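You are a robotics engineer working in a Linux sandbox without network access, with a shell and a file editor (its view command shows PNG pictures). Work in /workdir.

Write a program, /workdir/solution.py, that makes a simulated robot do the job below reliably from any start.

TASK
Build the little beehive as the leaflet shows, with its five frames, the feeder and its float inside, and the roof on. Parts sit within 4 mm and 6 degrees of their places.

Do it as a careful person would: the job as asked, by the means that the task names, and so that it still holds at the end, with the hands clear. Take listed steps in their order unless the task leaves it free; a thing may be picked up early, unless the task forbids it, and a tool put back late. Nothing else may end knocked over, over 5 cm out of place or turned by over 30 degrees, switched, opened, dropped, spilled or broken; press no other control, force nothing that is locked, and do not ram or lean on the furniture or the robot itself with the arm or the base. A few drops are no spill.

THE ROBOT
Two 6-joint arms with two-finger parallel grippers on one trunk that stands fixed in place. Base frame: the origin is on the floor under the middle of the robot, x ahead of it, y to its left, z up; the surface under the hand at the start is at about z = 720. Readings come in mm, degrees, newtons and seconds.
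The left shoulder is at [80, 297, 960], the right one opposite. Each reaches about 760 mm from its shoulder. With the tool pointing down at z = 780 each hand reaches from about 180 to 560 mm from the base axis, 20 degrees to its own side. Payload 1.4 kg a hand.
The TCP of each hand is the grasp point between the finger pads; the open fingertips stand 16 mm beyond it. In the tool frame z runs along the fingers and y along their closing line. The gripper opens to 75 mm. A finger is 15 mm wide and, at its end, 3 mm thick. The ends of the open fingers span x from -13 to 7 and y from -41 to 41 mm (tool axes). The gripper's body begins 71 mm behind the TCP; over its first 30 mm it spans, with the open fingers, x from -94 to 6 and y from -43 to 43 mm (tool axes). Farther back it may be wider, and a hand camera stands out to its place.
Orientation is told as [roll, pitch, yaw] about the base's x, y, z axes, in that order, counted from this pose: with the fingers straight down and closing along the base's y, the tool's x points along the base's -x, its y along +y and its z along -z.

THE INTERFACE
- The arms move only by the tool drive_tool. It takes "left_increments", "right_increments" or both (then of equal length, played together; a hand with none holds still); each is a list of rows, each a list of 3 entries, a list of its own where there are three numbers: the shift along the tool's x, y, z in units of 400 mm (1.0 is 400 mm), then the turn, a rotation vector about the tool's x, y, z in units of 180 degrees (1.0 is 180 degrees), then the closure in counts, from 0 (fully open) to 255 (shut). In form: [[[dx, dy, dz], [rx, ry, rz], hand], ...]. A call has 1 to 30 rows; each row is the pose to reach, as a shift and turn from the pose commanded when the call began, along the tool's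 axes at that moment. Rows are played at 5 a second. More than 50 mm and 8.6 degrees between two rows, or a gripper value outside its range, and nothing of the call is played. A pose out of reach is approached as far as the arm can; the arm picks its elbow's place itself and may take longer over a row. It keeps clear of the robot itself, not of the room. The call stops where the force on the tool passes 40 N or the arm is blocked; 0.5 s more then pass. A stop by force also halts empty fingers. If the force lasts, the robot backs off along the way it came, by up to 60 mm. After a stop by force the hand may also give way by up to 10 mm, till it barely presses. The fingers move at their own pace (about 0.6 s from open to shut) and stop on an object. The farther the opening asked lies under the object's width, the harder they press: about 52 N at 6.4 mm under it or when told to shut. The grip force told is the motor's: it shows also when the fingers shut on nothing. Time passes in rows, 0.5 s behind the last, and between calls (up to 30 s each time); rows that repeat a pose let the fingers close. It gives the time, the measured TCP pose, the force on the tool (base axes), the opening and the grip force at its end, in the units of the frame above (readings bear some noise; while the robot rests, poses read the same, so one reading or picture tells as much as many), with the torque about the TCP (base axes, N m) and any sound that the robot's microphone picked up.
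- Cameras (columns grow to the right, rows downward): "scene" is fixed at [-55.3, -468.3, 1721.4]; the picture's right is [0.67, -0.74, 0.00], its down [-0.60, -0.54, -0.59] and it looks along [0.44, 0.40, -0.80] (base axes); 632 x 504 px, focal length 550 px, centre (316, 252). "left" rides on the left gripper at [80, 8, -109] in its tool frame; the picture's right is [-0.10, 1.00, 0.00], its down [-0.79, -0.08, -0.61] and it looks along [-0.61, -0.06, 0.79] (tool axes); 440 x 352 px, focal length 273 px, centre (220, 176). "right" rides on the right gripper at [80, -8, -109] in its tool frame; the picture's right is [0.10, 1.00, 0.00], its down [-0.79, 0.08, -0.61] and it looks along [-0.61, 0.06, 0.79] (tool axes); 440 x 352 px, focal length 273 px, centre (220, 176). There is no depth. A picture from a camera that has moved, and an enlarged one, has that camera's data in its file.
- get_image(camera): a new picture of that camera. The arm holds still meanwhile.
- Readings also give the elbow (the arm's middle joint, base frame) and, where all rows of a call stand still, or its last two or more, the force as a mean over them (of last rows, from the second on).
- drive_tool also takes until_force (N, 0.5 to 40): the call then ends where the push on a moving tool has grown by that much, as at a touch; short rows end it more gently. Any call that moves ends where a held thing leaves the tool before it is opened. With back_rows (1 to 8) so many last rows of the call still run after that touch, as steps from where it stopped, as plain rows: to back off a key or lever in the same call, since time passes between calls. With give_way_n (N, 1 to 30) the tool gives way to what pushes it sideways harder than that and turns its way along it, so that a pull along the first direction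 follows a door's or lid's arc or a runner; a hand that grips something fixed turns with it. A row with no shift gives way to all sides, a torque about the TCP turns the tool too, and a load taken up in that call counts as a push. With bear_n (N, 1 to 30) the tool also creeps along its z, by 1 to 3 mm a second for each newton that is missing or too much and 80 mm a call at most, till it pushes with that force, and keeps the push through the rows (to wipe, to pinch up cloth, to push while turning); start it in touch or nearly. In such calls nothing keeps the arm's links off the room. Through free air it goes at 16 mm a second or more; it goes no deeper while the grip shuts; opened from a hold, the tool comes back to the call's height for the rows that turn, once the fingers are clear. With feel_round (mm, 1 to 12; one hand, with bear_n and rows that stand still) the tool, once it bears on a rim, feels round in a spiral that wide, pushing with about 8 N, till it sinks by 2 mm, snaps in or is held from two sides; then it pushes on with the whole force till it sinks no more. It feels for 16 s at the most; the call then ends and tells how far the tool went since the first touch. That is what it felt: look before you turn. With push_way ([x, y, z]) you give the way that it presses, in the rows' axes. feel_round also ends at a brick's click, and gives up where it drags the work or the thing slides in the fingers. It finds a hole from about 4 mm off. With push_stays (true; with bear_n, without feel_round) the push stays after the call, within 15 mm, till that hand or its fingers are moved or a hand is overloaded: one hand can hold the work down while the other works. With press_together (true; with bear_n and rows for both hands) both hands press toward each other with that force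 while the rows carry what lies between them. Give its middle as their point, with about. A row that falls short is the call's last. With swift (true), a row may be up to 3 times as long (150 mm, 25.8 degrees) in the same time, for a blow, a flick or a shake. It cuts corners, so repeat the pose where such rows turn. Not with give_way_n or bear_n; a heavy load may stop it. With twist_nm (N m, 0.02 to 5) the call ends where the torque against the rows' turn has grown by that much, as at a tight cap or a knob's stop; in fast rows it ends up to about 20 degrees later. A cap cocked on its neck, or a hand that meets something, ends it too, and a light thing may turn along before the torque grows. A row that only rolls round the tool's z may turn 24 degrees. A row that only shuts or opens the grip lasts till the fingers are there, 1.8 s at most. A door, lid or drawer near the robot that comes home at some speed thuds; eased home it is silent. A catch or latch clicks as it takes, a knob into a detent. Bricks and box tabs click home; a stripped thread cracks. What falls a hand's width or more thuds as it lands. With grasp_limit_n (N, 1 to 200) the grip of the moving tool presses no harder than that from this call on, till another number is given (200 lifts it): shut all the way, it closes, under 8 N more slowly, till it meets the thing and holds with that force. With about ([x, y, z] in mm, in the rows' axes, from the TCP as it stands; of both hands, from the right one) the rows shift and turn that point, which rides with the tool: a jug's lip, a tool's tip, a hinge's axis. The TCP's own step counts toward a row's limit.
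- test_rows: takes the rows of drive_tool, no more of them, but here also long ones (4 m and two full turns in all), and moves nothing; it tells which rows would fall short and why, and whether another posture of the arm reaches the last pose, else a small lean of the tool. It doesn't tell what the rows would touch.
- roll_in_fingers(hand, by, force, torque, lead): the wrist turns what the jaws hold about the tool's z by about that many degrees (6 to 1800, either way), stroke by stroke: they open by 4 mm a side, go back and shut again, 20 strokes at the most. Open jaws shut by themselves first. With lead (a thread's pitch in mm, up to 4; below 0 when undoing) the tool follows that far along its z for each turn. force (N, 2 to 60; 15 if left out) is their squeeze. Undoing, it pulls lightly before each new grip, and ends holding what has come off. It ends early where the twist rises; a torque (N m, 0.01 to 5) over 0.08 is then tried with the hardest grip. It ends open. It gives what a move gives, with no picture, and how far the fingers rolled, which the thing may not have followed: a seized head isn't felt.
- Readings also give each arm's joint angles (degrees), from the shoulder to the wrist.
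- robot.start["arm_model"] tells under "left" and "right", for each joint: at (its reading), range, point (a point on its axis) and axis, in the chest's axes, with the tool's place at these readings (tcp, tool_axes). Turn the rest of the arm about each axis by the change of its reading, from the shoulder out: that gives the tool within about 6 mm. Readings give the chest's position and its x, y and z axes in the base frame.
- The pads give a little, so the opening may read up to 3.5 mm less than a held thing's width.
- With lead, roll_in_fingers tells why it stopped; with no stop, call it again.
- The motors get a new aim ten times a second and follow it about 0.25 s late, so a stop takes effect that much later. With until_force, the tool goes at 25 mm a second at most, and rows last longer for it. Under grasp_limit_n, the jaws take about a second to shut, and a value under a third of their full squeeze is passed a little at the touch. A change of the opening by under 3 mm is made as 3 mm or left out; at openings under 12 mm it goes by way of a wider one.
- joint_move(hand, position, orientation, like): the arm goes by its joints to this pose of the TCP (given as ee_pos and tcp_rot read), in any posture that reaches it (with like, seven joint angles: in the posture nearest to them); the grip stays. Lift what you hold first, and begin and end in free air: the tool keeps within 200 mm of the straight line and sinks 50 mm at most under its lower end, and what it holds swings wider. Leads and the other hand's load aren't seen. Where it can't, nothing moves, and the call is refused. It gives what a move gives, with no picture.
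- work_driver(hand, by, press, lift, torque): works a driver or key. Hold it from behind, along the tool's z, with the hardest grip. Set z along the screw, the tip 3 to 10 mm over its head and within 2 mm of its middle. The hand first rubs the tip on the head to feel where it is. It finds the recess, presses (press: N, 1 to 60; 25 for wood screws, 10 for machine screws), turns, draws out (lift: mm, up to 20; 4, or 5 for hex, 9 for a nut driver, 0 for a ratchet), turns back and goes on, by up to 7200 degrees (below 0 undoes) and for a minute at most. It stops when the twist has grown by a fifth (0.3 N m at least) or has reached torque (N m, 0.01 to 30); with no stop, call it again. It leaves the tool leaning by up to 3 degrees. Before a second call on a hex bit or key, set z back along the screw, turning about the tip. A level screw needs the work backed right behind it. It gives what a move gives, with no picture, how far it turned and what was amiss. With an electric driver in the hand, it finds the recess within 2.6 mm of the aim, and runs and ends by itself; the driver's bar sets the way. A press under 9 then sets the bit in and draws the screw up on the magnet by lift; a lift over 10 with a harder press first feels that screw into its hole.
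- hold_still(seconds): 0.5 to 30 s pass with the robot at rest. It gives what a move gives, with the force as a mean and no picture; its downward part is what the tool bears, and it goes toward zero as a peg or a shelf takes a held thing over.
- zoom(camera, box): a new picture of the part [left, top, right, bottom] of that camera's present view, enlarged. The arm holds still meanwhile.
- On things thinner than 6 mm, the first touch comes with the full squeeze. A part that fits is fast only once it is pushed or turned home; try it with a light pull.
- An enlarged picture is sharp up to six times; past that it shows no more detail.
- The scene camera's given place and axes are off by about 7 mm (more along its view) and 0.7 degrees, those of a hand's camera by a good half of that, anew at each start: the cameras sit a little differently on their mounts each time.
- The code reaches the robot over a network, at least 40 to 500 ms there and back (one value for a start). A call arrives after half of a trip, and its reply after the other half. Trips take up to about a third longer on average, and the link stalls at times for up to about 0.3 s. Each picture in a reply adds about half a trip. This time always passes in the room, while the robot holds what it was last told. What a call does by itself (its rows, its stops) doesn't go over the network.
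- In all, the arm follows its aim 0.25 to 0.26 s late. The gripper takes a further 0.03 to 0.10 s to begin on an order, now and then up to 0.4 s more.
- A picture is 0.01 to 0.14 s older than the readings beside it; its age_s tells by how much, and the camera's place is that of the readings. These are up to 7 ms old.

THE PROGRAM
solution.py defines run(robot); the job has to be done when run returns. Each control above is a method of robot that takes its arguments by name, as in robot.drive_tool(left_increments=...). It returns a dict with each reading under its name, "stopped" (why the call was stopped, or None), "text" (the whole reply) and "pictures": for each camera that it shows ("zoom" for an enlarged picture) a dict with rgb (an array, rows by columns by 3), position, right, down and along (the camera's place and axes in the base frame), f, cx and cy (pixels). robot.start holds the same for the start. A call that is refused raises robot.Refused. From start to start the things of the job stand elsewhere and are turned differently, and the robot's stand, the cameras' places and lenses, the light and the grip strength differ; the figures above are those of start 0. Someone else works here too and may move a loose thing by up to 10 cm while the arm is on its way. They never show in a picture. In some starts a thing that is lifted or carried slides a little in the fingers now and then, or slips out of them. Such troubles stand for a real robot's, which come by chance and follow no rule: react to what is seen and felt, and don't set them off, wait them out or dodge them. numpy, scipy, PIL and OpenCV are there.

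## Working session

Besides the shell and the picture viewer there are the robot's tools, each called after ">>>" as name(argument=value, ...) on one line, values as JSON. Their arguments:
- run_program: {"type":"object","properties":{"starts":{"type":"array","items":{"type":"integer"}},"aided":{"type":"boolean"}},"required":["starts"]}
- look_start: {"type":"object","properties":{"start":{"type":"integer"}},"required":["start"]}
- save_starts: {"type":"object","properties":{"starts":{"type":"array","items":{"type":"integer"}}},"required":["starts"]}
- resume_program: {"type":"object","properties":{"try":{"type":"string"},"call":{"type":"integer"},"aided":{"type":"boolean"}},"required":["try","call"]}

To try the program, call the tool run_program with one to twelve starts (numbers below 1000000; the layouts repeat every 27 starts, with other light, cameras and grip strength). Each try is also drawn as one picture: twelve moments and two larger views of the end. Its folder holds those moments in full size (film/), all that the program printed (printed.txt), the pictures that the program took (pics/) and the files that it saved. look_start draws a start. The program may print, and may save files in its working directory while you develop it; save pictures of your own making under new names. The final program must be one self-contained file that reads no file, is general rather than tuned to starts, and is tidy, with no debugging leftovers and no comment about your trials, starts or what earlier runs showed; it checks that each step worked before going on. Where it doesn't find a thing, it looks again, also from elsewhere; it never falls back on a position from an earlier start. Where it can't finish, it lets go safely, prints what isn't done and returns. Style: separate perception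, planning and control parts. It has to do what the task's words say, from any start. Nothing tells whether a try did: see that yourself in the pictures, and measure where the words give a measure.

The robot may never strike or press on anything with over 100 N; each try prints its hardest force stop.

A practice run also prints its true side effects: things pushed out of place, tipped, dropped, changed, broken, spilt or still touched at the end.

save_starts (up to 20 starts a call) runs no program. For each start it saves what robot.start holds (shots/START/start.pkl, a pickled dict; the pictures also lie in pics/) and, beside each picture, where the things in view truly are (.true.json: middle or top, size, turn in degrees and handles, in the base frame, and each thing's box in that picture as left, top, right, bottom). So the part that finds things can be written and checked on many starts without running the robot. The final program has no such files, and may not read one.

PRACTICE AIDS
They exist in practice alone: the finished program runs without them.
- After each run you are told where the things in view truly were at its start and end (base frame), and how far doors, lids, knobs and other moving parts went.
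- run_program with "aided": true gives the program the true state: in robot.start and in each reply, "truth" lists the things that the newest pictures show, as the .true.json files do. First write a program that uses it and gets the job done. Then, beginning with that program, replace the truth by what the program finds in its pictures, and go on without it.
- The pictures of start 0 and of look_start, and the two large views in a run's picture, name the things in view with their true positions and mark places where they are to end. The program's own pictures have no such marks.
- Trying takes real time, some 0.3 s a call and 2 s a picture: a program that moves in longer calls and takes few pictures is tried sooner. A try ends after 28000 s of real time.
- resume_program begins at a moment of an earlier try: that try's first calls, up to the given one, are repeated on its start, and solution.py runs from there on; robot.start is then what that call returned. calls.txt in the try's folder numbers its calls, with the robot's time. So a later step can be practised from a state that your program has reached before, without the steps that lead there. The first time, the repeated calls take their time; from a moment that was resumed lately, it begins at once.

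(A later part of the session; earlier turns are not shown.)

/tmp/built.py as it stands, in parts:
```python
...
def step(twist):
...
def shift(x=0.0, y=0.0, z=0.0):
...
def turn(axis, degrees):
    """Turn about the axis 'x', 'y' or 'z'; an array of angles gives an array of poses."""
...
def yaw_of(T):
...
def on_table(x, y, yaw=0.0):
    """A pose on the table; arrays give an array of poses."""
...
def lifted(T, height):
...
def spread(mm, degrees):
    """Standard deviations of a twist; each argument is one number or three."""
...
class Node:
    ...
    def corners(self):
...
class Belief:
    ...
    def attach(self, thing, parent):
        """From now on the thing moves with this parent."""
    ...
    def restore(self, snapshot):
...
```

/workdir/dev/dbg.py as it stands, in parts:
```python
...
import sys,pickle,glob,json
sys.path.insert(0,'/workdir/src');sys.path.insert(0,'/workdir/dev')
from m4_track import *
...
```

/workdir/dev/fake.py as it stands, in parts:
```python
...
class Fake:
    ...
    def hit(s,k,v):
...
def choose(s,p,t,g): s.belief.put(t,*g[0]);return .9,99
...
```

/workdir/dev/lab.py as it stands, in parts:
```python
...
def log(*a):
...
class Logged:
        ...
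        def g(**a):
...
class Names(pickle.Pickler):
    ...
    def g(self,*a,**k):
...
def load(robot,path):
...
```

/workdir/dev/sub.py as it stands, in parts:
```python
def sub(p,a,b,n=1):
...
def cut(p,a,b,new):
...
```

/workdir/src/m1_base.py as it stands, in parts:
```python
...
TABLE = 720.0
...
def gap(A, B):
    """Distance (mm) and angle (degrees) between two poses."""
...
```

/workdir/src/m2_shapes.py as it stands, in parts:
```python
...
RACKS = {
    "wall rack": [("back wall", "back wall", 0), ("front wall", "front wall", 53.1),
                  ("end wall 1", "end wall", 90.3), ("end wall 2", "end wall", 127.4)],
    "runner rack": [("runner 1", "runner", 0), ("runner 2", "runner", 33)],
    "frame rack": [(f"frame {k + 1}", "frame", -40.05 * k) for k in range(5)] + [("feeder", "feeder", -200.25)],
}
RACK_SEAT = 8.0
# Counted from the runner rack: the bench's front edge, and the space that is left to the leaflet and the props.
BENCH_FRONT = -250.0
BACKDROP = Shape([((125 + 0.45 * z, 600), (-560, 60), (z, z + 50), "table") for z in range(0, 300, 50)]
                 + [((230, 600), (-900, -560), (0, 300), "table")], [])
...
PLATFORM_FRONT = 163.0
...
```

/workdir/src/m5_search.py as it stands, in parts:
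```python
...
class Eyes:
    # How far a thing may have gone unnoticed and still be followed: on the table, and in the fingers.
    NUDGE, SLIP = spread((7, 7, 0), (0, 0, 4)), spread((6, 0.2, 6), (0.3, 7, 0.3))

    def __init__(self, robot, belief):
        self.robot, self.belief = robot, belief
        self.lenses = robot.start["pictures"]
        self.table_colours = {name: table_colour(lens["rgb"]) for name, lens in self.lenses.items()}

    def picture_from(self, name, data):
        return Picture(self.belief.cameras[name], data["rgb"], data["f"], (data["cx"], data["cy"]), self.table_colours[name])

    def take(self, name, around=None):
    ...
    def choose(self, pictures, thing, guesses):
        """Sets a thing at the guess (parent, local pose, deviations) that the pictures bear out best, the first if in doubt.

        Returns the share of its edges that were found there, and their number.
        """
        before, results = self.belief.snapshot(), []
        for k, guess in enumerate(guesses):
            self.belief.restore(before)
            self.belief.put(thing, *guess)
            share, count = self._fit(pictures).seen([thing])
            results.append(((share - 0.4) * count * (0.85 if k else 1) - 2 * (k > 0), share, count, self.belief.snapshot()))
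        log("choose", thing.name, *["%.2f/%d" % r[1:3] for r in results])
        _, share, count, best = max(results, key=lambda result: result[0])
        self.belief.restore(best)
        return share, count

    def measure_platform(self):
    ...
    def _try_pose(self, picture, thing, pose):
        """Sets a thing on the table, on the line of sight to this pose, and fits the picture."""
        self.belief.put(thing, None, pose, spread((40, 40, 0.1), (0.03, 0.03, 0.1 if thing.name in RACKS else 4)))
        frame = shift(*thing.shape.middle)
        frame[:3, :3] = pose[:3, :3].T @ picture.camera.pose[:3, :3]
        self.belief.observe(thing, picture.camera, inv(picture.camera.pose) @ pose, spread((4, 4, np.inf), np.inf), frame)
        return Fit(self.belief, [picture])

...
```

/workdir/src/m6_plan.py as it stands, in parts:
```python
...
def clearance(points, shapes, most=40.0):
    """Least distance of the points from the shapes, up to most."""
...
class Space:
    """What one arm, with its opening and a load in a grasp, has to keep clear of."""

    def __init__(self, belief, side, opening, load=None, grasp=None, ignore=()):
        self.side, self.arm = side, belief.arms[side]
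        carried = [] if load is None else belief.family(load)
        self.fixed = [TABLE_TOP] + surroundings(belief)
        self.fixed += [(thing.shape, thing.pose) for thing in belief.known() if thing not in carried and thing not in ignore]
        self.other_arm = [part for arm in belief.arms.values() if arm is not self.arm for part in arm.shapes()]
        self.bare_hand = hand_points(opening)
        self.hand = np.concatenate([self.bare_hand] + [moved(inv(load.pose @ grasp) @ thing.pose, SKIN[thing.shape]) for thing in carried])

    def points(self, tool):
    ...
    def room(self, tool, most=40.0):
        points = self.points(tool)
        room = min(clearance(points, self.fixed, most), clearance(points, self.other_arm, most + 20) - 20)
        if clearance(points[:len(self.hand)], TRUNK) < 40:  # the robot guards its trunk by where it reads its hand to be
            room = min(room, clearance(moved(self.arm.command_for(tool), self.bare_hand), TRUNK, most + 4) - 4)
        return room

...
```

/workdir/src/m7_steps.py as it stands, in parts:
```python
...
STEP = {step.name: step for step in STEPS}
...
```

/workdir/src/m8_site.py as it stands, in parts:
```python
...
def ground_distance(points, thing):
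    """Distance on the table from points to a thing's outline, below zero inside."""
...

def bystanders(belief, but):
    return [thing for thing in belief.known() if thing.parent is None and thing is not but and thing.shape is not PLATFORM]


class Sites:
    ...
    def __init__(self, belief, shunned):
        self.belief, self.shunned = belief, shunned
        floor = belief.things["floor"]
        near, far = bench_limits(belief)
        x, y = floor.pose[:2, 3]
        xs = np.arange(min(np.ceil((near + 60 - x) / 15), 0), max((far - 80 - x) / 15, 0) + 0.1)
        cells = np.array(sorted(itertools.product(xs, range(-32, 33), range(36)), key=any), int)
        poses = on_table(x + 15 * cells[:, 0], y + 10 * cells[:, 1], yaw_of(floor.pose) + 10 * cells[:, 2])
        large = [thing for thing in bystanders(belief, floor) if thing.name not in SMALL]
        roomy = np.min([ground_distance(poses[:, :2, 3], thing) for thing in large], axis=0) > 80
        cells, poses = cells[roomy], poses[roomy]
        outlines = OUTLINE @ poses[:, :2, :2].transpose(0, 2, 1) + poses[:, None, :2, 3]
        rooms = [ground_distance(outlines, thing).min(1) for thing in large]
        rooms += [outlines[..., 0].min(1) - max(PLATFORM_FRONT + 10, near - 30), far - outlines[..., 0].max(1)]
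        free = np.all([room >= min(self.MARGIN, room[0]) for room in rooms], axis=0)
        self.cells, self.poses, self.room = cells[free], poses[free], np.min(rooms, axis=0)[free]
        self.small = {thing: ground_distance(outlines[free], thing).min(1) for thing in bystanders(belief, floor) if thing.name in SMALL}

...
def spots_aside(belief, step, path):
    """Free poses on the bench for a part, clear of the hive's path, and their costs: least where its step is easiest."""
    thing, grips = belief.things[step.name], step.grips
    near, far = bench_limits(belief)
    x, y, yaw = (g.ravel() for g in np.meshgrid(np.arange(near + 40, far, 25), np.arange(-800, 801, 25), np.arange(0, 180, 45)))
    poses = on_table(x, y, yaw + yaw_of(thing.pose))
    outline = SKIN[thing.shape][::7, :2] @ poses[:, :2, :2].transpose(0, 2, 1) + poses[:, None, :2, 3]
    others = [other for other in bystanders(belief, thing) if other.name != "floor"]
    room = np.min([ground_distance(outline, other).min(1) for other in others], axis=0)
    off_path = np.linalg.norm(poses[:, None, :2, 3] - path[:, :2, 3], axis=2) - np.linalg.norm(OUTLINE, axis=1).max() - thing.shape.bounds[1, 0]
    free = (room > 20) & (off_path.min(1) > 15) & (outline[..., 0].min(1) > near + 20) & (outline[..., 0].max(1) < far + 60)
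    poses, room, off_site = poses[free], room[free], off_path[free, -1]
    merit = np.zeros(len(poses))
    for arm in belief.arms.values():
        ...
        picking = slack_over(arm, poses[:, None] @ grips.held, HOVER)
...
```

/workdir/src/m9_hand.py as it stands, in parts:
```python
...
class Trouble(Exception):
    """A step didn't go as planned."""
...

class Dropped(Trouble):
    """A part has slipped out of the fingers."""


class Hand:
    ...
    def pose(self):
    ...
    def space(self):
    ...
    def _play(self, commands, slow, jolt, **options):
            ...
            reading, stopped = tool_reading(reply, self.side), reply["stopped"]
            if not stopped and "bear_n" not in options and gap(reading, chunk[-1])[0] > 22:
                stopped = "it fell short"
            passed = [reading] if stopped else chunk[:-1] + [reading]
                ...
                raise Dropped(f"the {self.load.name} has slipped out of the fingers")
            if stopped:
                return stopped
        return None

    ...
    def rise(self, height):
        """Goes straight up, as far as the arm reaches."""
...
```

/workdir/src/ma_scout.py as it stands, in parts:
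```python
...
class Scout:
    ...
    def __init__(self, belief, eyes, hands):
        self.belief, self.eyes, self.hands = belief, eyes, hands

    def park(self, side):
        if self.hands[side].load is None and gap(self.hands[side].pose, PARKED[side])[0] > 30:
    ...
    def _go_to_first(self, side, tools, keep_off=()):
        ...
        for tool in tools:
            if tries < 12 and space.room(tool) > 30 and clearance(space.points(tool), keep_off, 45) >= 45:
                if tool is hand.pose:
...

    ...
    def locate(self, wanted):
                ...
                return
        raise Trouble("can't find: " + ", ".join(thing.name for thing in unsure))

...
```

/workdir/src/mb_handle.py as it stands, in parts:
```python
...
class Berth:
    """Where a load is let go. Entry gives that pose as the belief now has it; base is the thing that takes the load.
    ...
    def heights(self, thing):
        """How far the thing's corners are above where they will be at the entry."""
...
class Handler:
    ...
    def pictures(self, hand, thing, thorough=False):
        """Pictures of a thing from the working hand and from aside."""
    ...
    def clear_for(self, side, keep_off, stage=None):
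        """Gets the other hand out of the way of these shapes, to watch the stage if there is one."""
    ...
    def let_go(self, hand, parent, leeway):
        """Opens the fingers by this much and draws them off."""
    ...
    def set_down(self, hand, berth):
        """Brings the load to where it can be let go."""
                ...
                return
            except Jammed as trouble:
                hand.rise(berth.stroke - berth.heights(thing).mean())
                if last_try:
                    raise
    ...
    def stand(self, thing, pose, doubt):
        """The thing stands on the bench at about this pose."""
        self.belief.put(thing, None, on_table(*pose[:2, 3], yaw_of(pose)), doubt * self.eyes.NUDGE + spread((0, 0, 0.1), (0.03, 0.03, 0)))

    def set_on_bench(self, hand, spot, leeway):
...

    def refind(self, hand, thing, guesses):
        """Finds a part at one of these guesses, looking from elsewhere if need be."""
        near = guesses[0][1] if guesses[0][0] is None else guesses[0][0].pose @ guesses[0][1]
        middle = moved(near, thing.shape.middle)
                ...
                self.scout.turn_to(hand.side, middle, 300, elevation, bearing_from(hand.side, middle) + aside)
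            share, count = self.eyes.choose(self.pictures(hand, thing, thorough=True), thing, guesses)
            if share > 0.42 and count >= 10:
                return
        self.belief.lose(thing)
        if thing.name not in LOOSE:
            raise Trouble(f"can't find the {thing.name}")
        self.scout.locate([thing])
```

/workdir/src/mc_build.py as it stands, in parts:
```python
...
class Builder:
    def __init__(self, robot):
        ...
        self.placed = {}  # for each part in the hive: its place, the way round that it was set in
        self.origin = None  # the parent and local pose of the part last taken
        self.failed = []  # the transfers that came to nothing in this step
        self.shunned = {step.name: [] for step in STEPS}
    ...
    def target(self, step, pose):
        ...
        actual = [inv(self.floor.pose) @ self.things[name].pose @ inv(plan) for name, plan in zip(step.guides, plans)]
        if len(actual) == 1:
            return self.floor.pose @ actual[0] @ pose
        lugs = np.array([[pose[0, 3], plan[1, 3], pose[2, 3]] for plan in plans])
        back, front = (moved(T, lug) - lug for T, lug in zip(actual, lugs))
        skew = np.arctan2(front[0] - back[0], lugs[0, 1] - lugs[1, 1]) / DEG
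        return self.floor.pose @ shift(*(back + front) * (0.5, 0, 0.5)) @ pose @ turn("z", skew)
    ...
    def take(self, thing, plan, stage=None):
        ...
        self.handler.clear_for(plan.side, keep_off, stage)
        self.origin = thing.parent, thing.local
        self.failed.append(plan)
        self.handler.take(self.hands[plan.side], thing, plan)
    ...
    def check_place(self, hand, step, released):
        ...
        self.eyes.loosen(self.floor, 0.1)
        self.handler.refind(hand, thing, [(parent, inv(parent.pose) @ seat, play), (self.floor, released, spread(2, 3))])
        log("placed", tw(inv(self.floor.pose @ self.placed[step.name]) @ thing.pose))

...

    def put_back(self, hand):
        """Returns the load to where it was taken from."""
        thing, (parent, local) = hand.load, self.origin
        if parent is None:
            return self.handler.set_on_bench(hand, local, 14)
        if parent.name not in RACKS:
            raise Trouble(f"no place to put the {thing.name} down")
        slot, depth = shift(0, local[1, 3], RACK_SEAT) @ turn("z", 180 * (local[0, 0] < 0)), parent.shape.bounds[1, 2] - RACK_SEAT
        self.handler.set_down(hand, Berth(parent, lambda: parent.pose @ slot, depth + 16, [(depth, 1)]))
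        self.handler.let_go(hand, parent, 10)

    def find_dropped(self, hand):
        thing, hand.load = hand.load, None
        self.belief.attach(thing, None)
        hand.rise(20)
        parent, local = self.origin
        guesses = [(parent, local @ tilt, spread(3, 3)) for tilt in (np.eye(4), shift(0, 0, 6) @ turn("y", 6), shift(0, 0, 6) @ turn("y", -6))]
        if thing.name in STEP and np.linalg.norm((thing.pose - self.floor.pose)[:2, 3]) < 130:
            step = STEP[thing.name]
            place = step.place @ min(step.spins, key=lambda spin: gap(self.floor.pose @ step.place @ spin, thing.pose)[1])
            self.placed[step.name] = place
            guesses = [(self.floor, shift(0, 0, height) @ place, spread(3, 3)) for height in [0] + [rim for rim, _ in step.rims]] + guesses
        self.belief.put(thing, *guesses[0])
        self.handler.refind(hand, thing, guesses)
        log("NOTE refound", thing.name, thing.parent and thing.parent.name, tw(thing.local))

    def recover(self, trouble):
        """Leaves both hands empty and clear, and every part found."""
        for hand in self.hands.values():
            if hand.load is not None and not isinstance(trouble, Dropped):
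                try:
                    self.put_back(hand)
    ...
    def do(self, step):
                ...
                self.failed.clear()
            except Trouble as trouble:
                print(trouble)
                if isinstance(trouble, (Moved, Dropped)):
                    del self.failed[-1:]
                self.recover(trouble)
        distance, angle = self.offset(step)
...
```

```bash
cd /workdir; cat dev/lab.py; cat dev/sub.py; cat dev/build.py
```

```text
"harness for experiments: logs calls, saves overlays, checkpoints, records belief operations for offline replay"
from dbg import *
import builtins,time,os,traceback,io
def log(*a):
    with open('log.txt' if LIVE[0] else '/dev/stdout','a') as o: print(ROBOT[0].n,*[' '.join('%.1f'%v for v in x) if isinstance(x,np.ndarray) else x for x in a],file=o)
builtins.log=log;builtins.tw=tw
from mc_build import *
import mc_build,mb_handle,sys
sys.modules['mb_build']=mc_build
mc_build.print=mb_handle.print=lambda *a:(log('PRINT',*a),LIVE[0] and builtins.print(ROBOT[0].n,*a))
READS=('joints allow','_mean force','stops so far','joints al','_ee_pos','_tcp_rot','_force:','_ft_torque','_grip_width','_joint','_elbow','time:','chest','truth')
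class Logged:
    def __init__(s,robot): s.r=robot;s.n=0;s.start=robot.start;s.Refused=robot.Refused;s.truth=[];s.pics=0
    def __getattr__(s,k):
        f=getattr(s.r,k)
        def g(**a):
            s.n+=1;s.last=r=f(**a)
            if k=='drive_tool':
                s.truth=[];side='left' if 'left_increments' in a else 'right';extra=[l for l in r['text'].split('\n') if not any(w in l[:26] for w in READS) and l!=r['stopped']]
                with open('looks.txt','a') as o: print(s.n,'drive',side,len(a[side+'_increments']),r[side+'_ee_pos'],r[side+'_force'],r[side+'_grip_width'],r['stopped'] or '',extra,file=o)
                if r['stopped'] or extra: log('!!',(r['stopped'] or '')[:110],extra)
            else: s.truth+=r.get('truth') or []
            return r
        return g
ROBOT=[None];DEPTH=[0];LIVE=[True]
class Names(pickle.Pickler):
    def persistent_id(s,o):
        if isinstance(o,Node): return ('node',o.name)
        if isinstance(o,ArmModel): return ('arm',o.name)
        if isinstance(o,Picture): return ('pic',o.camera.name,cv2.imencode('.png',np.ascontiguousarray(o.rgb),[cv2.IMWRITE_PNG_COMPRESSION,1])[1].tobytes(),o.focal,tuple(o.centre),tuple(o.table_colour))
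TRUE={'floor':'hive floor','end wall':'hive end wall','back wall':'hive back wall','front wall':'hive front wall','runner':'notched runner','frame':'comb frame','feeder':'syrup feeder','float':'feeder float','cork':'feed hole cork','roof':'hive roof'}
def true_error(belief,thing,truth):
    "estimated minus true place of the thing's middle in the hive, in the thing's axes"
    F=[u for u in truth if u['name']=='hive floor'];c=[np.array(u['centre']) for u in truth if u['name']==TRUE.get(KIND[thing.name],thing.name)]
    if not F or not c: return None
    fl=belief.things['floor'];T=on_table(*F[0]['centre'][:2],F[0]['yaw'])@shift(0,19.1,0);L=inv(fl.pose)@thing.pose
    e=min((moved(L,thing.shape.middle)-moved(inv(T),p) for p in c),key=np.linalg.norm)
    return e@L[:3,:3] if np.linalg.norm(e)<25 else None
LASTF=[]
def true_place(B,s,truth):
    "true offset of a part from its place, in the hive's axes"
    F=[u for u in truth if u['name']=='hive floor'];c=[u for u in truth if u['name']==TRUE.get(KIND[s.name],s.name)]
    F=F or LASTF;LASTF[:]=F[:1]
    if not F or not c: return None
    T=on_table(*F[0]['centre'][:2],F[0]['yaw'])@shift(0,19.1,0);m=moved(s.place,(0,0,14) if s.name=='crown board' else SHAPES[KIND[s.name]].middle)
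    u=min(c,key=lambda u:np.linalg.norm(moved(inv(T),u['centre'])-m))
    return np.r_[moved(inv(T),u['centre'])-m,(u['yaw']-F[0]['yaw']+45)%90-45,u['tilt']]
def pictures_seen(eyes,sight):
    n=ROBOT[0].n;os.makedirs('ov',exist_ok=True)
    f=sight
    for k,P in enumerate(f.pictures):
        m=n-len(f.pictures)+1+k
        cv2.imwrite(f'ov/{m:04d}.jpg',overlay(f,P,1.5 if P.size[0]<500 else 1.0444)[...,::-1],[cv2.IMWRITE_JPEG_QUALITY,90])
        with open('looks.txt','a') as o: print(m,P.camera.name,round(P.focal),' '.join(f'{t.name}:{q/c:.2f}/{c:.0f}' for t,q,c in zip(f.things,f.found[k],f.count[k]) if c>5),file=o)
def recorded(cls,name):
    f=getattr(cls,name)
    def g(self,*a,**k):
        top=LIVE[0] and ROBOT[0] and not DEPTH[0]
        if top:
            with open('ops.bin','ab') as o: Names(o).dump((ROBOT[0].n,cls.__name__,name,a,k,ROBOT[0].truth if name in('explain','choose') else None))
        DEPTH[0]+=1
        try: r=f(self,*a,**k)
        finally: DEPTH[0]-=1
        if top and name=='explain' and OVERLAYS[0]: pictures_seen(self,r)
        if top and name=='choose' and OVERLAYS[0]: s=self.belief.snapshot();pictures_seen(self,Fit(self.belief,a[0]));self.belief.restore(s)
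        return r
    setattr(cls,name,g)
OVERLAYS=[True]
for n in 'put lose loosen attach observe arm_moved reverse'.split(): recorded(Belief,n)
for n in 'explain find loosen settle_front choose measure_platform'.split(): recorded(Eyes,n)
def blame(b,sp,tool,full=False):
    pts=sp.points(tool);name=lambda f:next((t.name for t in b.things.values() if t.shape is f[0] and np.allclose(t.pose,f[1])),{id(POSTS):'posts',id(BACKDROP):'backdrop',id(TABLE_TOP[0]):'table'}.get(id(f[0]),'arm'))
    r,f=min(((clearance(pts,[f],30),f) for f in sp.fixed+sp.other_arm),key=lambda x:x[0]);k=f[0].distance(moved(inv(f[1]),pts)).argmin()
    return name(f)+('/hand' if k<len(sp.bare_hand) else '/load' if k<len(sp.hand) else '/link')+(' %.1f at %s'%(r,moved(inv(tool),pts[k]).round()) if full else '')
def start_no(): return int(os.getcwd().split('start')[-1].split('_')[0])
def wire(B,r):
    for o in (B.eyes,*B.hands.values()): o.robot=r
def save(B,name):
    r=ROBOT[0];wire(B,None);pickle.dump((r.n,B),open(f'cp{r.n}.pkl','wb'));wire(B,r);log('==',name,'t=%.0f'%(time.time()-T0[0]))
def folder(run):
    "run: 23 or '23.4' (run.start)"
    a=str(run).split('.');return sorted(glob.glob('/workdir/runs/%03d_start%s'%(int(a[0]),a[1] if a[1:] else '*')))[0]
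def checkpoint(run,call):
    n,B=pickle.load(open(folder(run)+'/cp%d.pkl'%call,'rb'))
    for t in B.belief.things.values(): t.shape=PLATFORM if t.name=='platform' else SHAPES[KIND.get(t.name,t.name)]
    return B
def load(robot,path):
    B=checkpoint(*path);r=ROBOT[0]=Logged(robot);r.n=path[1];wire(B,r);T0[0]=time.time()
    return B
T0=[time.time()]
def begin(robot,resume=None):
    if resume: return load(robot,resume)
    B=Builder(Logged(robot));ROBOT[0]=B.eyes.robot;save(B,'start');B.scout.survey()
    L=true_layout(start_no())
    log('survey',' '.join('%s %.0f/%.0f;'%(n,gap(L[n],B.belief.things[n].pose)[0],(yaw_of(inv(L[n])@B.belief.things[n].pose)+(90 if n!='floor' else 180))%(180 if n!='floor' else 360)-(90 if n!='floor' else 180)) for n in L))
    return B
def main(robot,resume=None,until=None):
    B=begin(robot,resume)
    for k,s in enumerate(ORDER):
        again=s in ORDER[:k]
        if resume and s.name in B.placed and not again: continue
        if not again: save(B,s.name)
        if s.name==until: break
        try: B.do(s)
        except Exception as e:
            log(traceback.format_exc());print(ROBOT[0].n,'FAILED',s.name,repr(e));save(B,'failed')
            for c in ('scene','left','right'): B.eyes.explain([B.eyes.take(c)])
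            return
        if not again: log('TRUE',s.name,true_place(B,s,ROBOT[0].truth))
    B.leave()
    print('done')
    return B
def sub(p,a,b,n=1):
    p='/workdir/src/'+p if '/' not in p else p
    s=open(p).read();assert s.count(a)==n,(p,a,s.count(a));open(p,'w').write(s.replace(a,b))
def cut(p,a,b,new):
    "replace from marker a up to marker b (None: end)"
    p='/workdir/src/'+p if '/' not in p else p
    s=open(p).read();i=s.index(a);j=len(s) if b is None else s.index(b,i);open(p,'w').write(s[:i]+new+s[j:])
"build.py [out]: joins the modules into one self-contained file"
import glob,re,sys,ast
out=sys.argv[1] if sys.argv[1:] else '/workdir/solution.py';parts=[]
for f in sorted(glob.glob('/workdir/src/m*.py')):
    L=[l for l in open(f).read().split('\n') if not re.match(r'from m\w+ import \*|\s+log\(',l)]
    parts.append('\n'.join(L).strip('\n'))
s='\n\n\n'.join(parts)+'\n';open(out,'w').write(s);tree=ast.parse(s)
defs={n.name for n in ast.walk(tree) if isinstance(n,(ast.FunctionDef,ast.ClassDef))}|{t.id for n in tree.body if isinstance(n,ast.Assign) for a in n.targets for t in ast.walk(a) if isinstance(t,ast.Name)}
print(s.count('\n'),'lines; unused:',[d for d in defs if len(re.findall(r'\b%s\b'%d,s))<2 and not d.startswith('__') and d!='run'],'; long:',sum(len(l)>150 for l in s.split('\n')), '; log/tw:',re.findall(r'[^.\w](?:log|tw)\(',s))
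```

```bash
cd /workdir; grep -h "meet" runs/028_start5/looks.txt | head -3; grep -h "!!" runs/02[78]_*/log.txt | sed 's/^[0-9]* //' | cut -c1-170 | sed 's/[0-9.]\+/N/g' | sort | uniq -c | sort -rn | head -20; cat dev/fake.py; cat dev/sum.py dev/fin.py
```

```text
234 drive left 11 [371.1, -78.2, 897.7] [0.0, 0.4, 0.3] 9.4  ['left hand out of reach, approached as far as the arm can: row 5 (row 5: the arm would meet the other arm; short by 3.0 mm and 0.0 degrees)']
253 drive left 11 [369.8, -77.6, 895.9] [-1.1, -0.1, -0.8] 9.4  ['left hand out of reach, approached as far as the arm can: row 6 (row 6: the arm would meet the other arm; short by 12.0 mm and 0.0 degrees)']
266 drive left 11 [369.4, -78.2, 898.1] [-0.6, 1.0, 0.5] 9.4  ['left hand out of reach, approached as far as the arm can: row 5 (row 5: the arm would meet the other arm; short by 3.0 mm and 0.0 degrees)']
     18 !!  ['left hand out of reach, approached as far as the arm can: row N (row N: the arm would meet the other arm; short by N mm and N degrees)']
      6 !! stopped in row N (left hand): the held thing left the tool; the commanded pose is now the measured one []
      4 !!  ['heard: thud']
      3 !! stopped in row N (right hand): the held thing left the tool; the commanded pose is now the measured one ['heard: thud']
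      1 !! stopped in row N (right hand): the held thing left the tool; the commanded pose is now the measured one []
      1 !!  ['the left tool went since the first touch: [N, N, -N]']
      1 !!  ['heard: thud, thud']
"fake.py 'seeds': whole job on a kinematic robot with perfect sight; seeds <14 are real layouts, others mixed at random"
from lab import *
import m5_search,m9_hand
LAY={0:(475,370,(484,187,179),(434,-365,111),(557,755,158),(309,352,83),(348,-11,87),(317,80)),
1:(525,220,(493,47,-81),(501,-523,0),(494,624,47),(337,242,118),(354,-188,128),(379,-272)),
2:(475,370,(422,183,97),(467,-373,83),(513,765,152),(291,600,76),(291,-266,68),(279,21)),
3:(425,320,(405,141,170),(469,-437,159),(574,742,25),(230,274,112),(276,-260,18),(224,-64)),
4:(425,320,(440,144,-95),(507,-397,149),(474,719,162),(240,375,27),(282,-68,34),(243,-163)),
5:(375,170,(312,15,-86),(446,-585,10),(442,559,63),(193,360,149),(247,-288,90),(489,-77)),
7:(475,170,(466,-29,178),(459,-542,93),(500,566,128),(296,374,107),(285,4,83),(375,-320)),
8:(375,220,(419,46,-100),(261,-518,100),(373,632,35),(186,230,114),(215,-296,151),(189,-32)),
10:(525,220,(539,45,-83),(533,-466,173),(456,598,8),(321,324,87),(335,-220,65),(343,103)),
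11:(475,270,(470,98,-95),(393,-457,67),(458,654,38),(276,157,50),(378,-124,101),(311,-133)),
12:(425,320,(377,170,-18),(428,-424,152),(415,719,64),(255,539,88),(319,-147,-1),(294,-18)),
13:(375,320,(372,140,-88),(400,-424,116),(331,718,96),(205,145,99),(262,-97,132),(232,-186))}
def lay_out(b,seed):
    rng=np.random.default_rng(seed);K=list(LAY)
    X,Y=LAY[seed][:2] if seed in LAY else (rng.choice([375,375,425,475,525]),rng.choice([170,220,270,320,370]))
    put=lambda n,*p:b.put(b.things[n],None,on_table(*p),spread(.1,.1))
    put('runner rack',X,Y);put('wall rack',X,Y+83.1);put('frame rack',X+30,Y-342.3)
    for j,n in enumerate(LOOSE):
        for _ in range(999):
            if seed in LAY: put(n,*LAY[seed][2+j]);break
            L=LAY[rng.choice(K)];p=L[2+j];b.things[n].lost=True;O=bystanders(b,None);s=(6,6) if n=='floor' else (10,40)
            put(n,p[0]-L[0]+X+rng.normal()*s[0],p[1]-L[1]+Y+rng.normal()*s[1],p[2]+rng.normal()*3+180*rng.integers(2) if n=='floor' else rng.uniform(0,180))
            P=moved(b.things[n].pose,SKIN[b.things[n].shape])[:,:2]
            if min(ground_distance(P,o).min() for o in O)>(3 if n=='floor' else 20) and b.things[n].middle[0]>max(182,X-206) and P[:,0].min()>X-245 and (n=='floor' or min(np.linalg.norm(b.things[n].middle[:2]-SHOULDER[k][:2]) for k in SIDES)<685): break
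    return X,Y
class FakeFit:
    pictures=[None]
    def denies(s,t): return False
    def shows(s,t): return True
    def seen(s,t): return .9,99
class Fake:
    class Refused(Exception): pass
    def __init__(s,start): s.start=start;s.n=0;s.cmd={k:tool_reading(start,k) for k in SIDES};s.open={k:75. for k in SIDES};s.truth=[];s.hits={}
    def drive_tool(s,**a):
        s.n+=1;side='left' if 'left_increments' in a else 'right';rows=a[side+'_increments'];c0=last=s.cmd[side];b=s.B.belief;arm=b.arms[side];h=s.B.hands[side];old=arm.reading
        assert 1<=len(rows)<=30
        for r in rows:
            T=c0@step(np.r_[np.array(r[0])*400,np.array(r[1])*np.pi]);d,an=gap(last,T);assert d<50 and an<8.6,(d,an);last=T
            if d>1:
                arm.reading=T;arm.refresh();sp=h.space();sl=slack(joint_angles(side,T))
                if sl<-.5: s.hit('limit',sl)
                if clearance(moved(T,sp.bare_hand),TRUNK,5)<0: s.hit('body',clearance(moved(T,sp.bare_hand),TRUNK,5))
                if not(h.closure==255 and h.load is None):
                    v=sp.room(arm.pose,1) if h.load is None else min(clearance(sp.points(arm.pose),sp.fixed[1:],1)+(0 if d>15 else 30),clearance(sp.points(arm.pose),sp.other_arm,1))
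                    if v<-2.5: s.hit(blame(b,sp,arm.pose),v)
        s.cmd[side]=arm.reading=last;arm.refresh();want=75*(1-rows[-1][2]/255)
        if h.load is not None and want<1: want=s.open[side]
        elif want<1:
            K=b.known();w=s.open[side]/2;sh=[(t.shape,t.pose) for t in K];P=[[moved(arm.pose,(x,g*w,z)) for x in(-5,0,5) for z in(2,8,12,15)] for g in(-1,1)]
            want=max(0,2*w-sum(min(cast(sh,p,-g*arm.pose[None,:3,1])[0][0] for p in Q) for g,Q in zip((-1,1),P))-.8)
            if want>2 and s.plan_w: want=s.plan_w-.8
        arm.reading=old;arm.refresh();s.open[side]=want
        R=(last@inv(DOWN))[:3,:3];rpy=np.array([np.arctan2(R[2,1],R[2,2]),-np.arcsin(R[2,0]),np.arctan2(R[1,0],R[0,0])])/DEG
        return {side+'_ee_pos':last[:3,3],side+'_tcp_rot':rpy,side+'_grip_width':want,'stopped':None}
    def hit(s,k,v):
        if k=='backdrop/load' and s.step in('roof','crown board') and v>-25: return
        if s.step.startswith('runner') and 'wall/hand' in k and v>-3.6: return
        key=(k,s.step,*[f.name for f in traceback.extract_stack() if 'src' in f.filename][-5:-2]);s.hits[key]=min(s.hits.get(key,0),round(float(v)))
def choose(s,p,t,g): s.belief.put(t,*g[0]);return .9,99
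Eyes.take=lambda *a,**k:None;Eyes.explain=lambda *a,**k:FakeFit();Eyes.choose=choose
_grasp=Handler.grasp
def grasp(s,hand,thing,tool,grips): hand.robot.plan_w=grips.width;_grasp(s,hand,thing,tool,grips);hand.robot.plan_w=0
Handler.grasp=grasp
def setup(seed):
    LIVE[0]=False;st=list(LAY)[seed%len(LAY)] if seed not in LAY else seed
    r=ROBOT[0]=Fake(pickle.load(open(f'/workdir/shots/{st}/start.pkl','rb')));B=r.B=Builder(r);r.plan_w=0;r.step=''
    fs=sorted(glob.glob('/workdir/runs/02[34]_start%d/cp*.pkl'%st),key=lambda f:int(f.split('cp')[-1][:-4]));old=pickle.load(open(fs[1],'rb'))[1].belief
    for k in SIDES:
        a=B.belief.arms[k];a.errors=old.arms[k].errors;a.base.local=old.arms[k].base.local;r.cmd[k]=a.reading=B.hands[k].command=a.command_for(PARKED[k]);a.refresh()
    return B,r,lay_out(B.belief,seed)
def job(seed,verbose=False):
    B,r,XY=setup(seed);out=[];t0=time.time();b=B.belief
    def lg(*a):
        if verbose and a[0] not in('reach','align','pushed','down','in hand','placed'): log(*a)
        if a[0] in('PRINT','aside') or a[0]=='site' and a[1]>1: out.append('%s[%s]'%(r.step[:7],' '.join(str(x.round().astype(int)) if isinstance(x,np.ndarray) else str(x) for x in a[a[0]=='PRINT':] if x is not None and not isinstance(x,list))))
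    builtins.log=lg;mc_build.print=mb_handle.print=lambda *a:lg('PRINT',*a);ok='ok'
    for s in STEPS:
        r.step=s.name
        try: B.do(s)
        except Trouble as e: wire(B,None);pickle.dump(B,open(f'/tmp/fail{seed}.pkl','wb'));ok='FAIL %s %s'%(s.name,np.r_[b.things[s.name].pose[:2,3],yaw_of(b.things[s.name].pose)].round());break
    out=[o for k,o in enumerate(out) if o not in out[:k]]
    print(seed,ok,'%d,%d'%XY,'%.0fs'%(time.time()-t0),r.n,*(out if ok!='ok' or verbose or r.hits or 'all' in sys.argv else [o for o in out if 'site' not in o and 'aside ' not in o]),r.hits or '',flush=True)
    return B
if __name__=='__main__':
    for seed in eval(sys.argv[1]): job(seed,'v' in sys.argv)
"sum.py RUN [starts]: notable lines of a run's logs"
import sys,glob,re
for d in sorted(glob.glob('/workdir/runs/%03d_*'%int(sys.argv[1]))):
    if sys.argv[2:] and d.split('start')[-1] not in sys.argv[2:]: continue
    print('##',d[14:]);T=[]
    for l in open(d+'/log.txt'):
        w=l.split()
        if len(w)<2: continue
        if w[1]=='TRUE':
            n=[x for x in w[2:] if re.match(r'-?\d+\.\d',x)];v=list(map(float,n))
            if not v or sum(x*x for x in v[:3])**.5>2.6 or abs(v[3])>2 or v[4]>2: T.append(' '.join(w[2:]))
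        elif w[1] in('moved','PRINT','!!','felt','site','survey','NOTE') or (w[1]=='front' and float(w[3])>float(w[2])-15): print(l.rstrip()[:150])
    print('off:',' | '.join(T))
"fin.py RUN [starts]: last true offsets (hive axes x,y,z) of the parts from their places; worst first"
from tl import *
def final(run):
    last={};F=None
    for n,truth in truths(run):
        Fs=[u for u in truth if u['name']=='hive floor']
        if not Fs: continue
        for s in STEPS:
            v=true_place(None,s,truth)
            if v is not None and np.linalg.norm(v[:3])<12: last[s.name]=v
    return last
if __name__=='__main__':
    A={}
    for d in sorted(glob.glob('/workdir/runs/%03d_*'%int(sys.argv[1]))):
        st=d.split('start')[-1]
        if sys.argv[2:] and st not in sys.argv[2:]: continue
        L=final(sys.argv[1]+'.'+st)
        for k,v in L.items(): A.setdefault(KIND[k],[]).append(v)
        w=sorted(L,key=lambda k:-np.linalg.norm(L[k][:3]))
        print(st,len(L),*['%s %.1f(%.0f %.0f %.0f)'%(k[:7],np.linalg.norm(L[k][:3]),*L[k][:3]) for k in w[:4]],*['%s y%.0f t%.0f'%(k,*v[3:]) for k,v in L.items() if (abs(v[3])>2.5 and k!='cork') or v[4]>2.5])
    print(*['%s %s/%s;'%(k,np.mean(v,0)[:3].round(1),np.std(v,0)[:3].round(1)) for k,v in A.items()])
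```

```bash
cd /workdir; grep -h "choose float" runs/02[78]_*/log.txt; grep -h -B3 -A12 "PRINT.*slipped" runs/028_start29/log.txt | cut -c1-160 | head -70
```

```text
701 choose float 0.91/97 0.87/100 0.86/103
736 choose float 0.53/30 0.13/203
594 choose float 0.53/40 0.11/234
649 choose float 0.58/22 0.11/182
660 choose float 0.63/56 0.16/203
656 choose float 0.31/19 0.36/162
661 choose float 0.05/19 0.10/221
664 choose float 0.00/0 0.04/67
667 choose float 0.00/0 0.17/89
643 choose float 0.00/214 0.00/267 0.00/259
648 choose float 0.00/139 0.00/157 0.00/153
651 choose float 0.00/31 0.01/34 0.00/32
654 choose float 0.00/136 0.00/156 0.00/153
695 choose float 0.88/11 0.08/258
648 choose float 0.77/116 0.77/130 0.78/123
671 choose float 0.53/41 0.39/309
642 choose float 0.79/9 0.03/273
647 choose float 0.00/0 0.04/174
650 choose float 0.00/0 0.04/162
653 choose float 0.00/0 0.02/169
619 choose float 0.76/30 0.33/281
1164 choose float 0.42/44 0.06/176
645 choose float 0.46/82 0.13/279
740 choose float 0.85/16 0.32/342
648 choose float 0.61/20 0.09/202
635 reach float 0.1 0.7 -0.0 0.1 -0.2 -0.1
638 in hand 10.8 1.5 0.1 -0.6 0.2 -0.1 0.1
639 !! stopped in row 10 (right hand): the held thing left the tool; the commanded pose is now the measured one ['heard: thud']
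639 PRINT the float has slipped out of the fingers
643 choose float 0.00/214 0.00/267 0.00/259
648 choose float 0.00/139 0.00/157 0.00/153
651 choose float 0.00/31 0.01/34 0.00/32
654 choose float 0.00/136 0.00/156 0.00/153
658 NOTE refound float None 383.2 -120.3 720.0 -0.0 0.0 91.8
658 plan float left 17
659 watch right 0.44 best 0.44 scene 1.25
666 reach float 1.0 1.8 -0.6 -0.3 0.3 -0.0
668 reach float -0.1 3.4 0.0 0.3 -0.2 -0.1
670 reach float -1.6 2.2 -0.3 0.2 -0.3 0.1
673 in hand 10.8 -0.3 -0.1 0.4 -0.0 -0.8 0.0
682 align 0.8 -0.8 0.5 -0.0 0.0 0.3 0.14
--
701 reach crown board 1.0 -0.5 1.3 0.0 -0.1 0.1
704 in hand 13.6 -0.2 0.0 1.2 0.1 -0.0 0.1
705 !! stopped in row 4 (left hand): the held thing left the tool; the commanded pose is now the measured one []
705 PRINT the crown board has slipped out of the fingers
709 choose crown board 0.51/697 0.52/707 0.46/722
709 NOTE refound crown board None 503.5 762.2 716.3 1.4 6.4 155.6
709 site 1 368.4 182.2 -150.1 []
709 plan crown board left 158
709 watch right 0.41 best 0.33 scene 0.73
717 PRINT the crown board has been moved
717 site 1 368.4 182.2 -150.1 []
717 plan crown board left 126
719 watch right 0.33 best 0.33 scene 0.72
724 reach crown board -1.3 -0.0 -1.0 -0.0 0.0 0.1
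727 in hand 13.6 -1.2 0.0 -0.9 0.1 0.1 0.1
735 align 0.7 -0.0 -0.5 0.0 -0.0 0.0 0.20
```

```bash
cd /workdir; cp -r src bak/src_e; cat > /tmp/e1.py <<'EOF'
import sys;sys.path.insert(0,'/workdir/dev')
from sub import *
# 1 bench ends
sub('m2_shapes.py','''# Counted from the runner rack: the bench's front edge, and the space that is left to the leaflet and the props.
BENCH_FRONT = -250.0
''','''# Counted from the runner rack: the bench's front edge, its ends, and the space that is left to the leaflet and the props.
BENCH_FRONT, BENCH_ENDS = -250.0, (-925.0, 565.0)
''')
sub('m8_site.py','''def bystanders(belief, but):''','''def room_to_ends(belief, outlines):
    """How far outlines stay from the bench's nearer end."""
    y = outlines[..., 1] - belief.things["runner rack"].pose[1, 3]
    return np.minimum(y - BENCH_ENDS[0], BENCH_ENDS[1] - y).min(-1)


def bystanders(belief, but):''')
sub('m8_site.py','''        rooms += [outlines[..., 0].min(1) - max(PLATFORM_FRONT + 10, near - 30), far - outlines[..., 0].max(1)]
''','''        rooms += [outlines[..., 0].min(1) - max(PLATFORM_FRONT + 10, near - 30), far - outlines[..., 0].max(1), room_to_ends(belief, outlines)]
''')
sub('m8_site.py','''    room = np.min([ground_distance(outline, other).min(1) for other in others], axis=0)
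''','''    room = np.min([ground_distance(outline, other).min(1) for other in others] + [room_to_ends(belief, outline)], axis=0)
''')
# lost things
sub('m9_hand.py','''class Dropped(Trouble):''','''class Blocked(NoWay):
    """The robot has kept one arm from coming nearer to the other."""


class Lost(Trouble):
    """A thing doesn't show, wherever it is looked for."""


class Dropped(Trouble):''')
sub('ma_scout.py','''raise Trouble("can't find: "''','''raise Lost("can't find: "''')
sub('mb_handle.py','''raise Trouble(f"can't find the {thing.name}")''','''raise Lost(f"can't find the {thing.name}")''')
# 3 the other arm
sub('m9_hand.py','''            if not stopped and "bear_n" not in options and gap(reading, chunk[-1])[0] > 22:
''','''            blocked = "meet the other arm" in reply["text"]
            if not stopped and (blocked or ("bear_n" not in options and gap(reading, chunk[-1])[0] > 22)):
''')
sub('m9_hand.py','''            if stopped:
                return stopped
''','''            if blocked:
                raise Blocked(f"the other arm is in the {self.side} hand's way")
            if stopped:
                return stopped
''')
sub('m6_plan.py','''clearance(points, self.other_arm, most + 20) - 20)''','''clearance(points, self.other_arm, most + self.ARM_GAP) - self.ARM_GAP)''')
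sub('m6_plan.py','''    """What one arm, with its opening and a load in a grasp, has to keep clear of."""
''','''    """What one arm, with its opening and a load in a grasp, has to keep clear of."""

    ARM_GAP = 45.0  # the robot lets its arms come no nearer to each other than about this
''')
sub('ma_scout.py','''        self.belief, self.eyes, self.hands = belief, eyes, hands
''','''        self.belief, self.eyes, self.hands = belief, eyes, hands
        self.elbow_room = Space.ARM_GAP + 25
''')
sub('ma_scout.py','''space.room(tool) > 30 and clearance(space.points(tool), keep_off, 45) >= 45:''','''space.room(tool) > 30 and clearance(space.points(tool), keep_off, self.elbow_room) >= self.elbow_room:''')
sub('mb_handle.py','''            except Jammed as trouble:
                hand.rise(berth.stroke - berth.heights(thing).mean())
''','''            except (Jammed, Blocked) as trouble:
                hand.rise(berth.stroke - berth.heights(thing).mean())
                if isinstance(trouble, Blocked):
                    self.clear_for(hand.side, ())
''')
# 2 the float in the dark
sub('m5_search.py','''        Returns the share of its edges that were found there, and their number.
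''','''        Tells whether it shows there, and whether it is clearly at none of the later guesses.
''')
sub('m5_search.py','''        self.belief.restore(best)
        return share, count
''','''        self.belief.restore(best)
        return share > 0.42 and count >= 10, all(share < 0.42 and count >= 10 for _, share, count, _ in results[1:])
''')
sub('mb_handle.py','''    def refind(self, hand, thing, guesses):
        """Finds a part at one of these guesses, looking from elsewhere if need be."""
''','''    def refind(self, hand, thing, guesses, dark=False):
        """Finds a part at one of these guesses, looking from elsewhere if need be.

        If the first guess lies in the dark, it will do that a look from above shows the part at none of the others.
        """
''')
sub('mb_handle.py','''            share, count = self.eyes.choose(self.pictures(hand, thing, thorough=True), thing, guesses)
            if share > 0.42 and count >= 10:
                return
''','''            shows, nowhere_else = self.eyes.choose(self.pictures(hand, thing, thorough=True), thing, guesses)
            if shows:
                return
            if dark and nowhere_else and elevation is not None:
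                return self.belief.put(thing, *guesses[0])
''')
sub('mc_build.py','''(self.floor, released, spread(2, 3))])
''','''(self.floor, released, spread(2, 3))], step.name == "float")
''')
sub('mc_build.py','''        if len(actual) == 1:
            return self.floor.pose @ actual[0] @ pose
''','''        if len(actual) == 1:
            guided = actual[0] @ pose
            leeway = 0.5 * (step.name == "float")  # the float has room in the feeder to make up for some of the feeder's offset
            return self.floor.pose @ shift(0, leeway * (pose - guided)[1, 3], 0) @ guided
''')
# homes
sub('mc_build.py','''        self.origin = None  # the parent and local pose of the part last taken
''','''        self.homes = {}  # for each part taken: its parent and local pose when it last stood outside the hive
''')
sub('mc_build.py','''        self.origin = thing.parent, thing.local
''','''        if self.floor not in thing.line:
            self.homes[thing] = thing.parent, thing.local
''')
cut('mc_build.py','''    def put_back(self, hand):''','''    def recover(self, trouble):''','''    def put_back(self, hand):
        """Returns the load to its rack, or to where it lay on the bench."""
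        rack, local = self.homes[hand.load]
        if rack is None:
            return self.handler.set_on_bench(hand, local, 14)
        slot, depth = shift(0, local[1, 3], RACK_SEAT) @ turn("z", 180 * (local[0, 0] < 0)), rack.shape.bounds[1, 2] - RACK_SEAT
        self.handler.set_down(hand, Berth(rack, lambda: rack.pose @ slot, depth + 16, [(depth, 1)]))
        self.handler.let_go(hand, rack, 10)

    def find_dropped(self, hand):
        """Looks for the load that has slipped out: in its place or caught above it, back in its rack, or on the bench below."""
        thing, hand.load = hand.load, None
        step, (rack, local) = STEP[thing.name], self.homes[thing]
        self.belief.attach(thing, None)
        hand.rise(20)
        spin = min(step.spins, key=lambda spin: gap(self.floor.pose @ step.place @ spin, thing.pose)[1])
        away = np.linalg.norm((thing.pose - self.floor.pose @ step.place)[:2, 3])
        guesses, dark = [], thing.name == "float" and away < 8
        if away < 130:
            self.placed[step.name] = step.place @ spin
            stops = [step.place] + [lifted(step.entry, rim) for rim, _ in step.rims or [(3, 0)]]
            guesses += [(self.floor, stop @ spin, spread(3, 3)) for stop in stops]
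        if rack is not None:
            guesses += [(rack, local @ shift(0, 0, abs(tilt)) @ turn("y", tilt), spread(3, 3)) for tilt in (0, 6, -6)]
        elif not dark:
            guesses += [(None, on_table(*thing.pose[:2, 3], yaw_of(thing.pose)), self.eyes.NUDGE + self.eyes.LEVEL)]
        self.belief.put(thing, *guesses[0])
        self.handler.refind(hand, thing, guesses, dark)
        log("NOTE refound", thing.name, thing.parent and thing.parent.name, tw(thing.local))

''')
sub('m5_search.py','''    NUDGE, SLIP = spread((7, 7, 0), (0, 0, 4)), spread((6, 0.2, 6), (0.3, 7, 0.3))
''','''    NUDGE, SLIP = spread((7, 7, 0), (0, 0, 4)), spread((6, 0.2, 6), (0.3, 7, 0.3))
    LEVEL = spread((0, 0, 0.1), (0.03, 0.03, 0))
''')
sub('mb_handle.py','''doubt * self.eyes.NUDGE + spread((0, 0, 0.1), (0.03, 0.03, 0)))''','''doubt * self.eyes.NUDGE + self.eyes.LEVEL)''')
sub('m5_search.py','''spread((40, 40, 0.1), (0.03, 0.03, 0.1 if thing.name in RACKS else 4)))''','''spread((40, 40, 0), (0, 0, 0.1 if thing.name in RACKS else 4)) + self.LEVEL)''')
sub('mc_build.py','''            except Trouble as trouble:
                print(trouble)
                if isinstance(trouble, (Moved, Dropped)):
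                    del self.failed[-1:]
''','''            except Lost:
                raise
            except Trouble as trouble:
                print(trouble)
                if isinstance(trouble, (Moved, Dropped, Blocked)):
                    del self.failed[-1:]
                self.scout.elbow_room += 20 * isinstance(trouble, Blocked)
''')
sub('/workdir/dev/fake.py',"s.belief.put(t,*g[0]);return .9,99","s.belief.put(t,*g[0]);return True,True")
sub('/workdir/dev/fake.py',"'stopped':None}","'stopped':None,'text':''}")
sub('/workdir/dev/fake.py',"""                if not(h.closure==255""","""                if clearance(sp.points(arm.pose),sp.other_arm,50)<47: s.hit('ARM',clearance(sp.points(arm.pose),sp.other_arm,50)-47)
                if h.load is not None and h.load.corners[:,2].min()<TABLE+3 and room_to_ends(b,h.load.corners)<5: s.hit('END',room_to_ends(b,h.load.corners))
                if not(h.closure==255""")
EOF
python3 /tmp/e1.py && cd dev && cat par.sh && bash par.sh fake.py "[0,1,2,3,4,5,7,8,10,11,12,13]"
```

```text
export OMP_NUM_THREADS=1 OPENBLAS_NUM_THREADS=1
timeout 550 python3 $1 "list($2)[::2]" > /tmp/a.txt 2>&1 &
timeout 550 python3 $1 "list($2)[1::2]" > /tmp/b.txt 2>&1; wait; cat /tmp/a.txt /tmp/b.txt
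0 ok 475,370 39s 277 
2 ok 475,370 39s 282 
4 ok 425,320 33s 266 
7 ok 475,170 36s 284 end wal[site 10 [ 331    1 -172]] end wal[aside float right 30 [ 290 -300]] {('limit', 'end wall 2', 'clear_for', 'watch', 'park'): -75}
10 ok 525,220 49s 287 
12 ok 425,320 42s 270 end wal[site 15 [ 332  150 -148]] {('limit', 'feeder', 'clear_for', 'watch', 'park'): -81}
1 ok 525,220 39s 276 
3 ok 425,320 35s 274 
5 ok 375,170 31s 282 end wal[site 9 [ 327   -5 -166]] end wal[aside cork right 25 [ 363 -450]] {('limit', 'end wall 2', 'clear_for', 'watch', 'park'): -86}
8 ok 375,220 44s 302 
11 ok 475,270 43s 278 
13 ok 375,320 49s 280 
```

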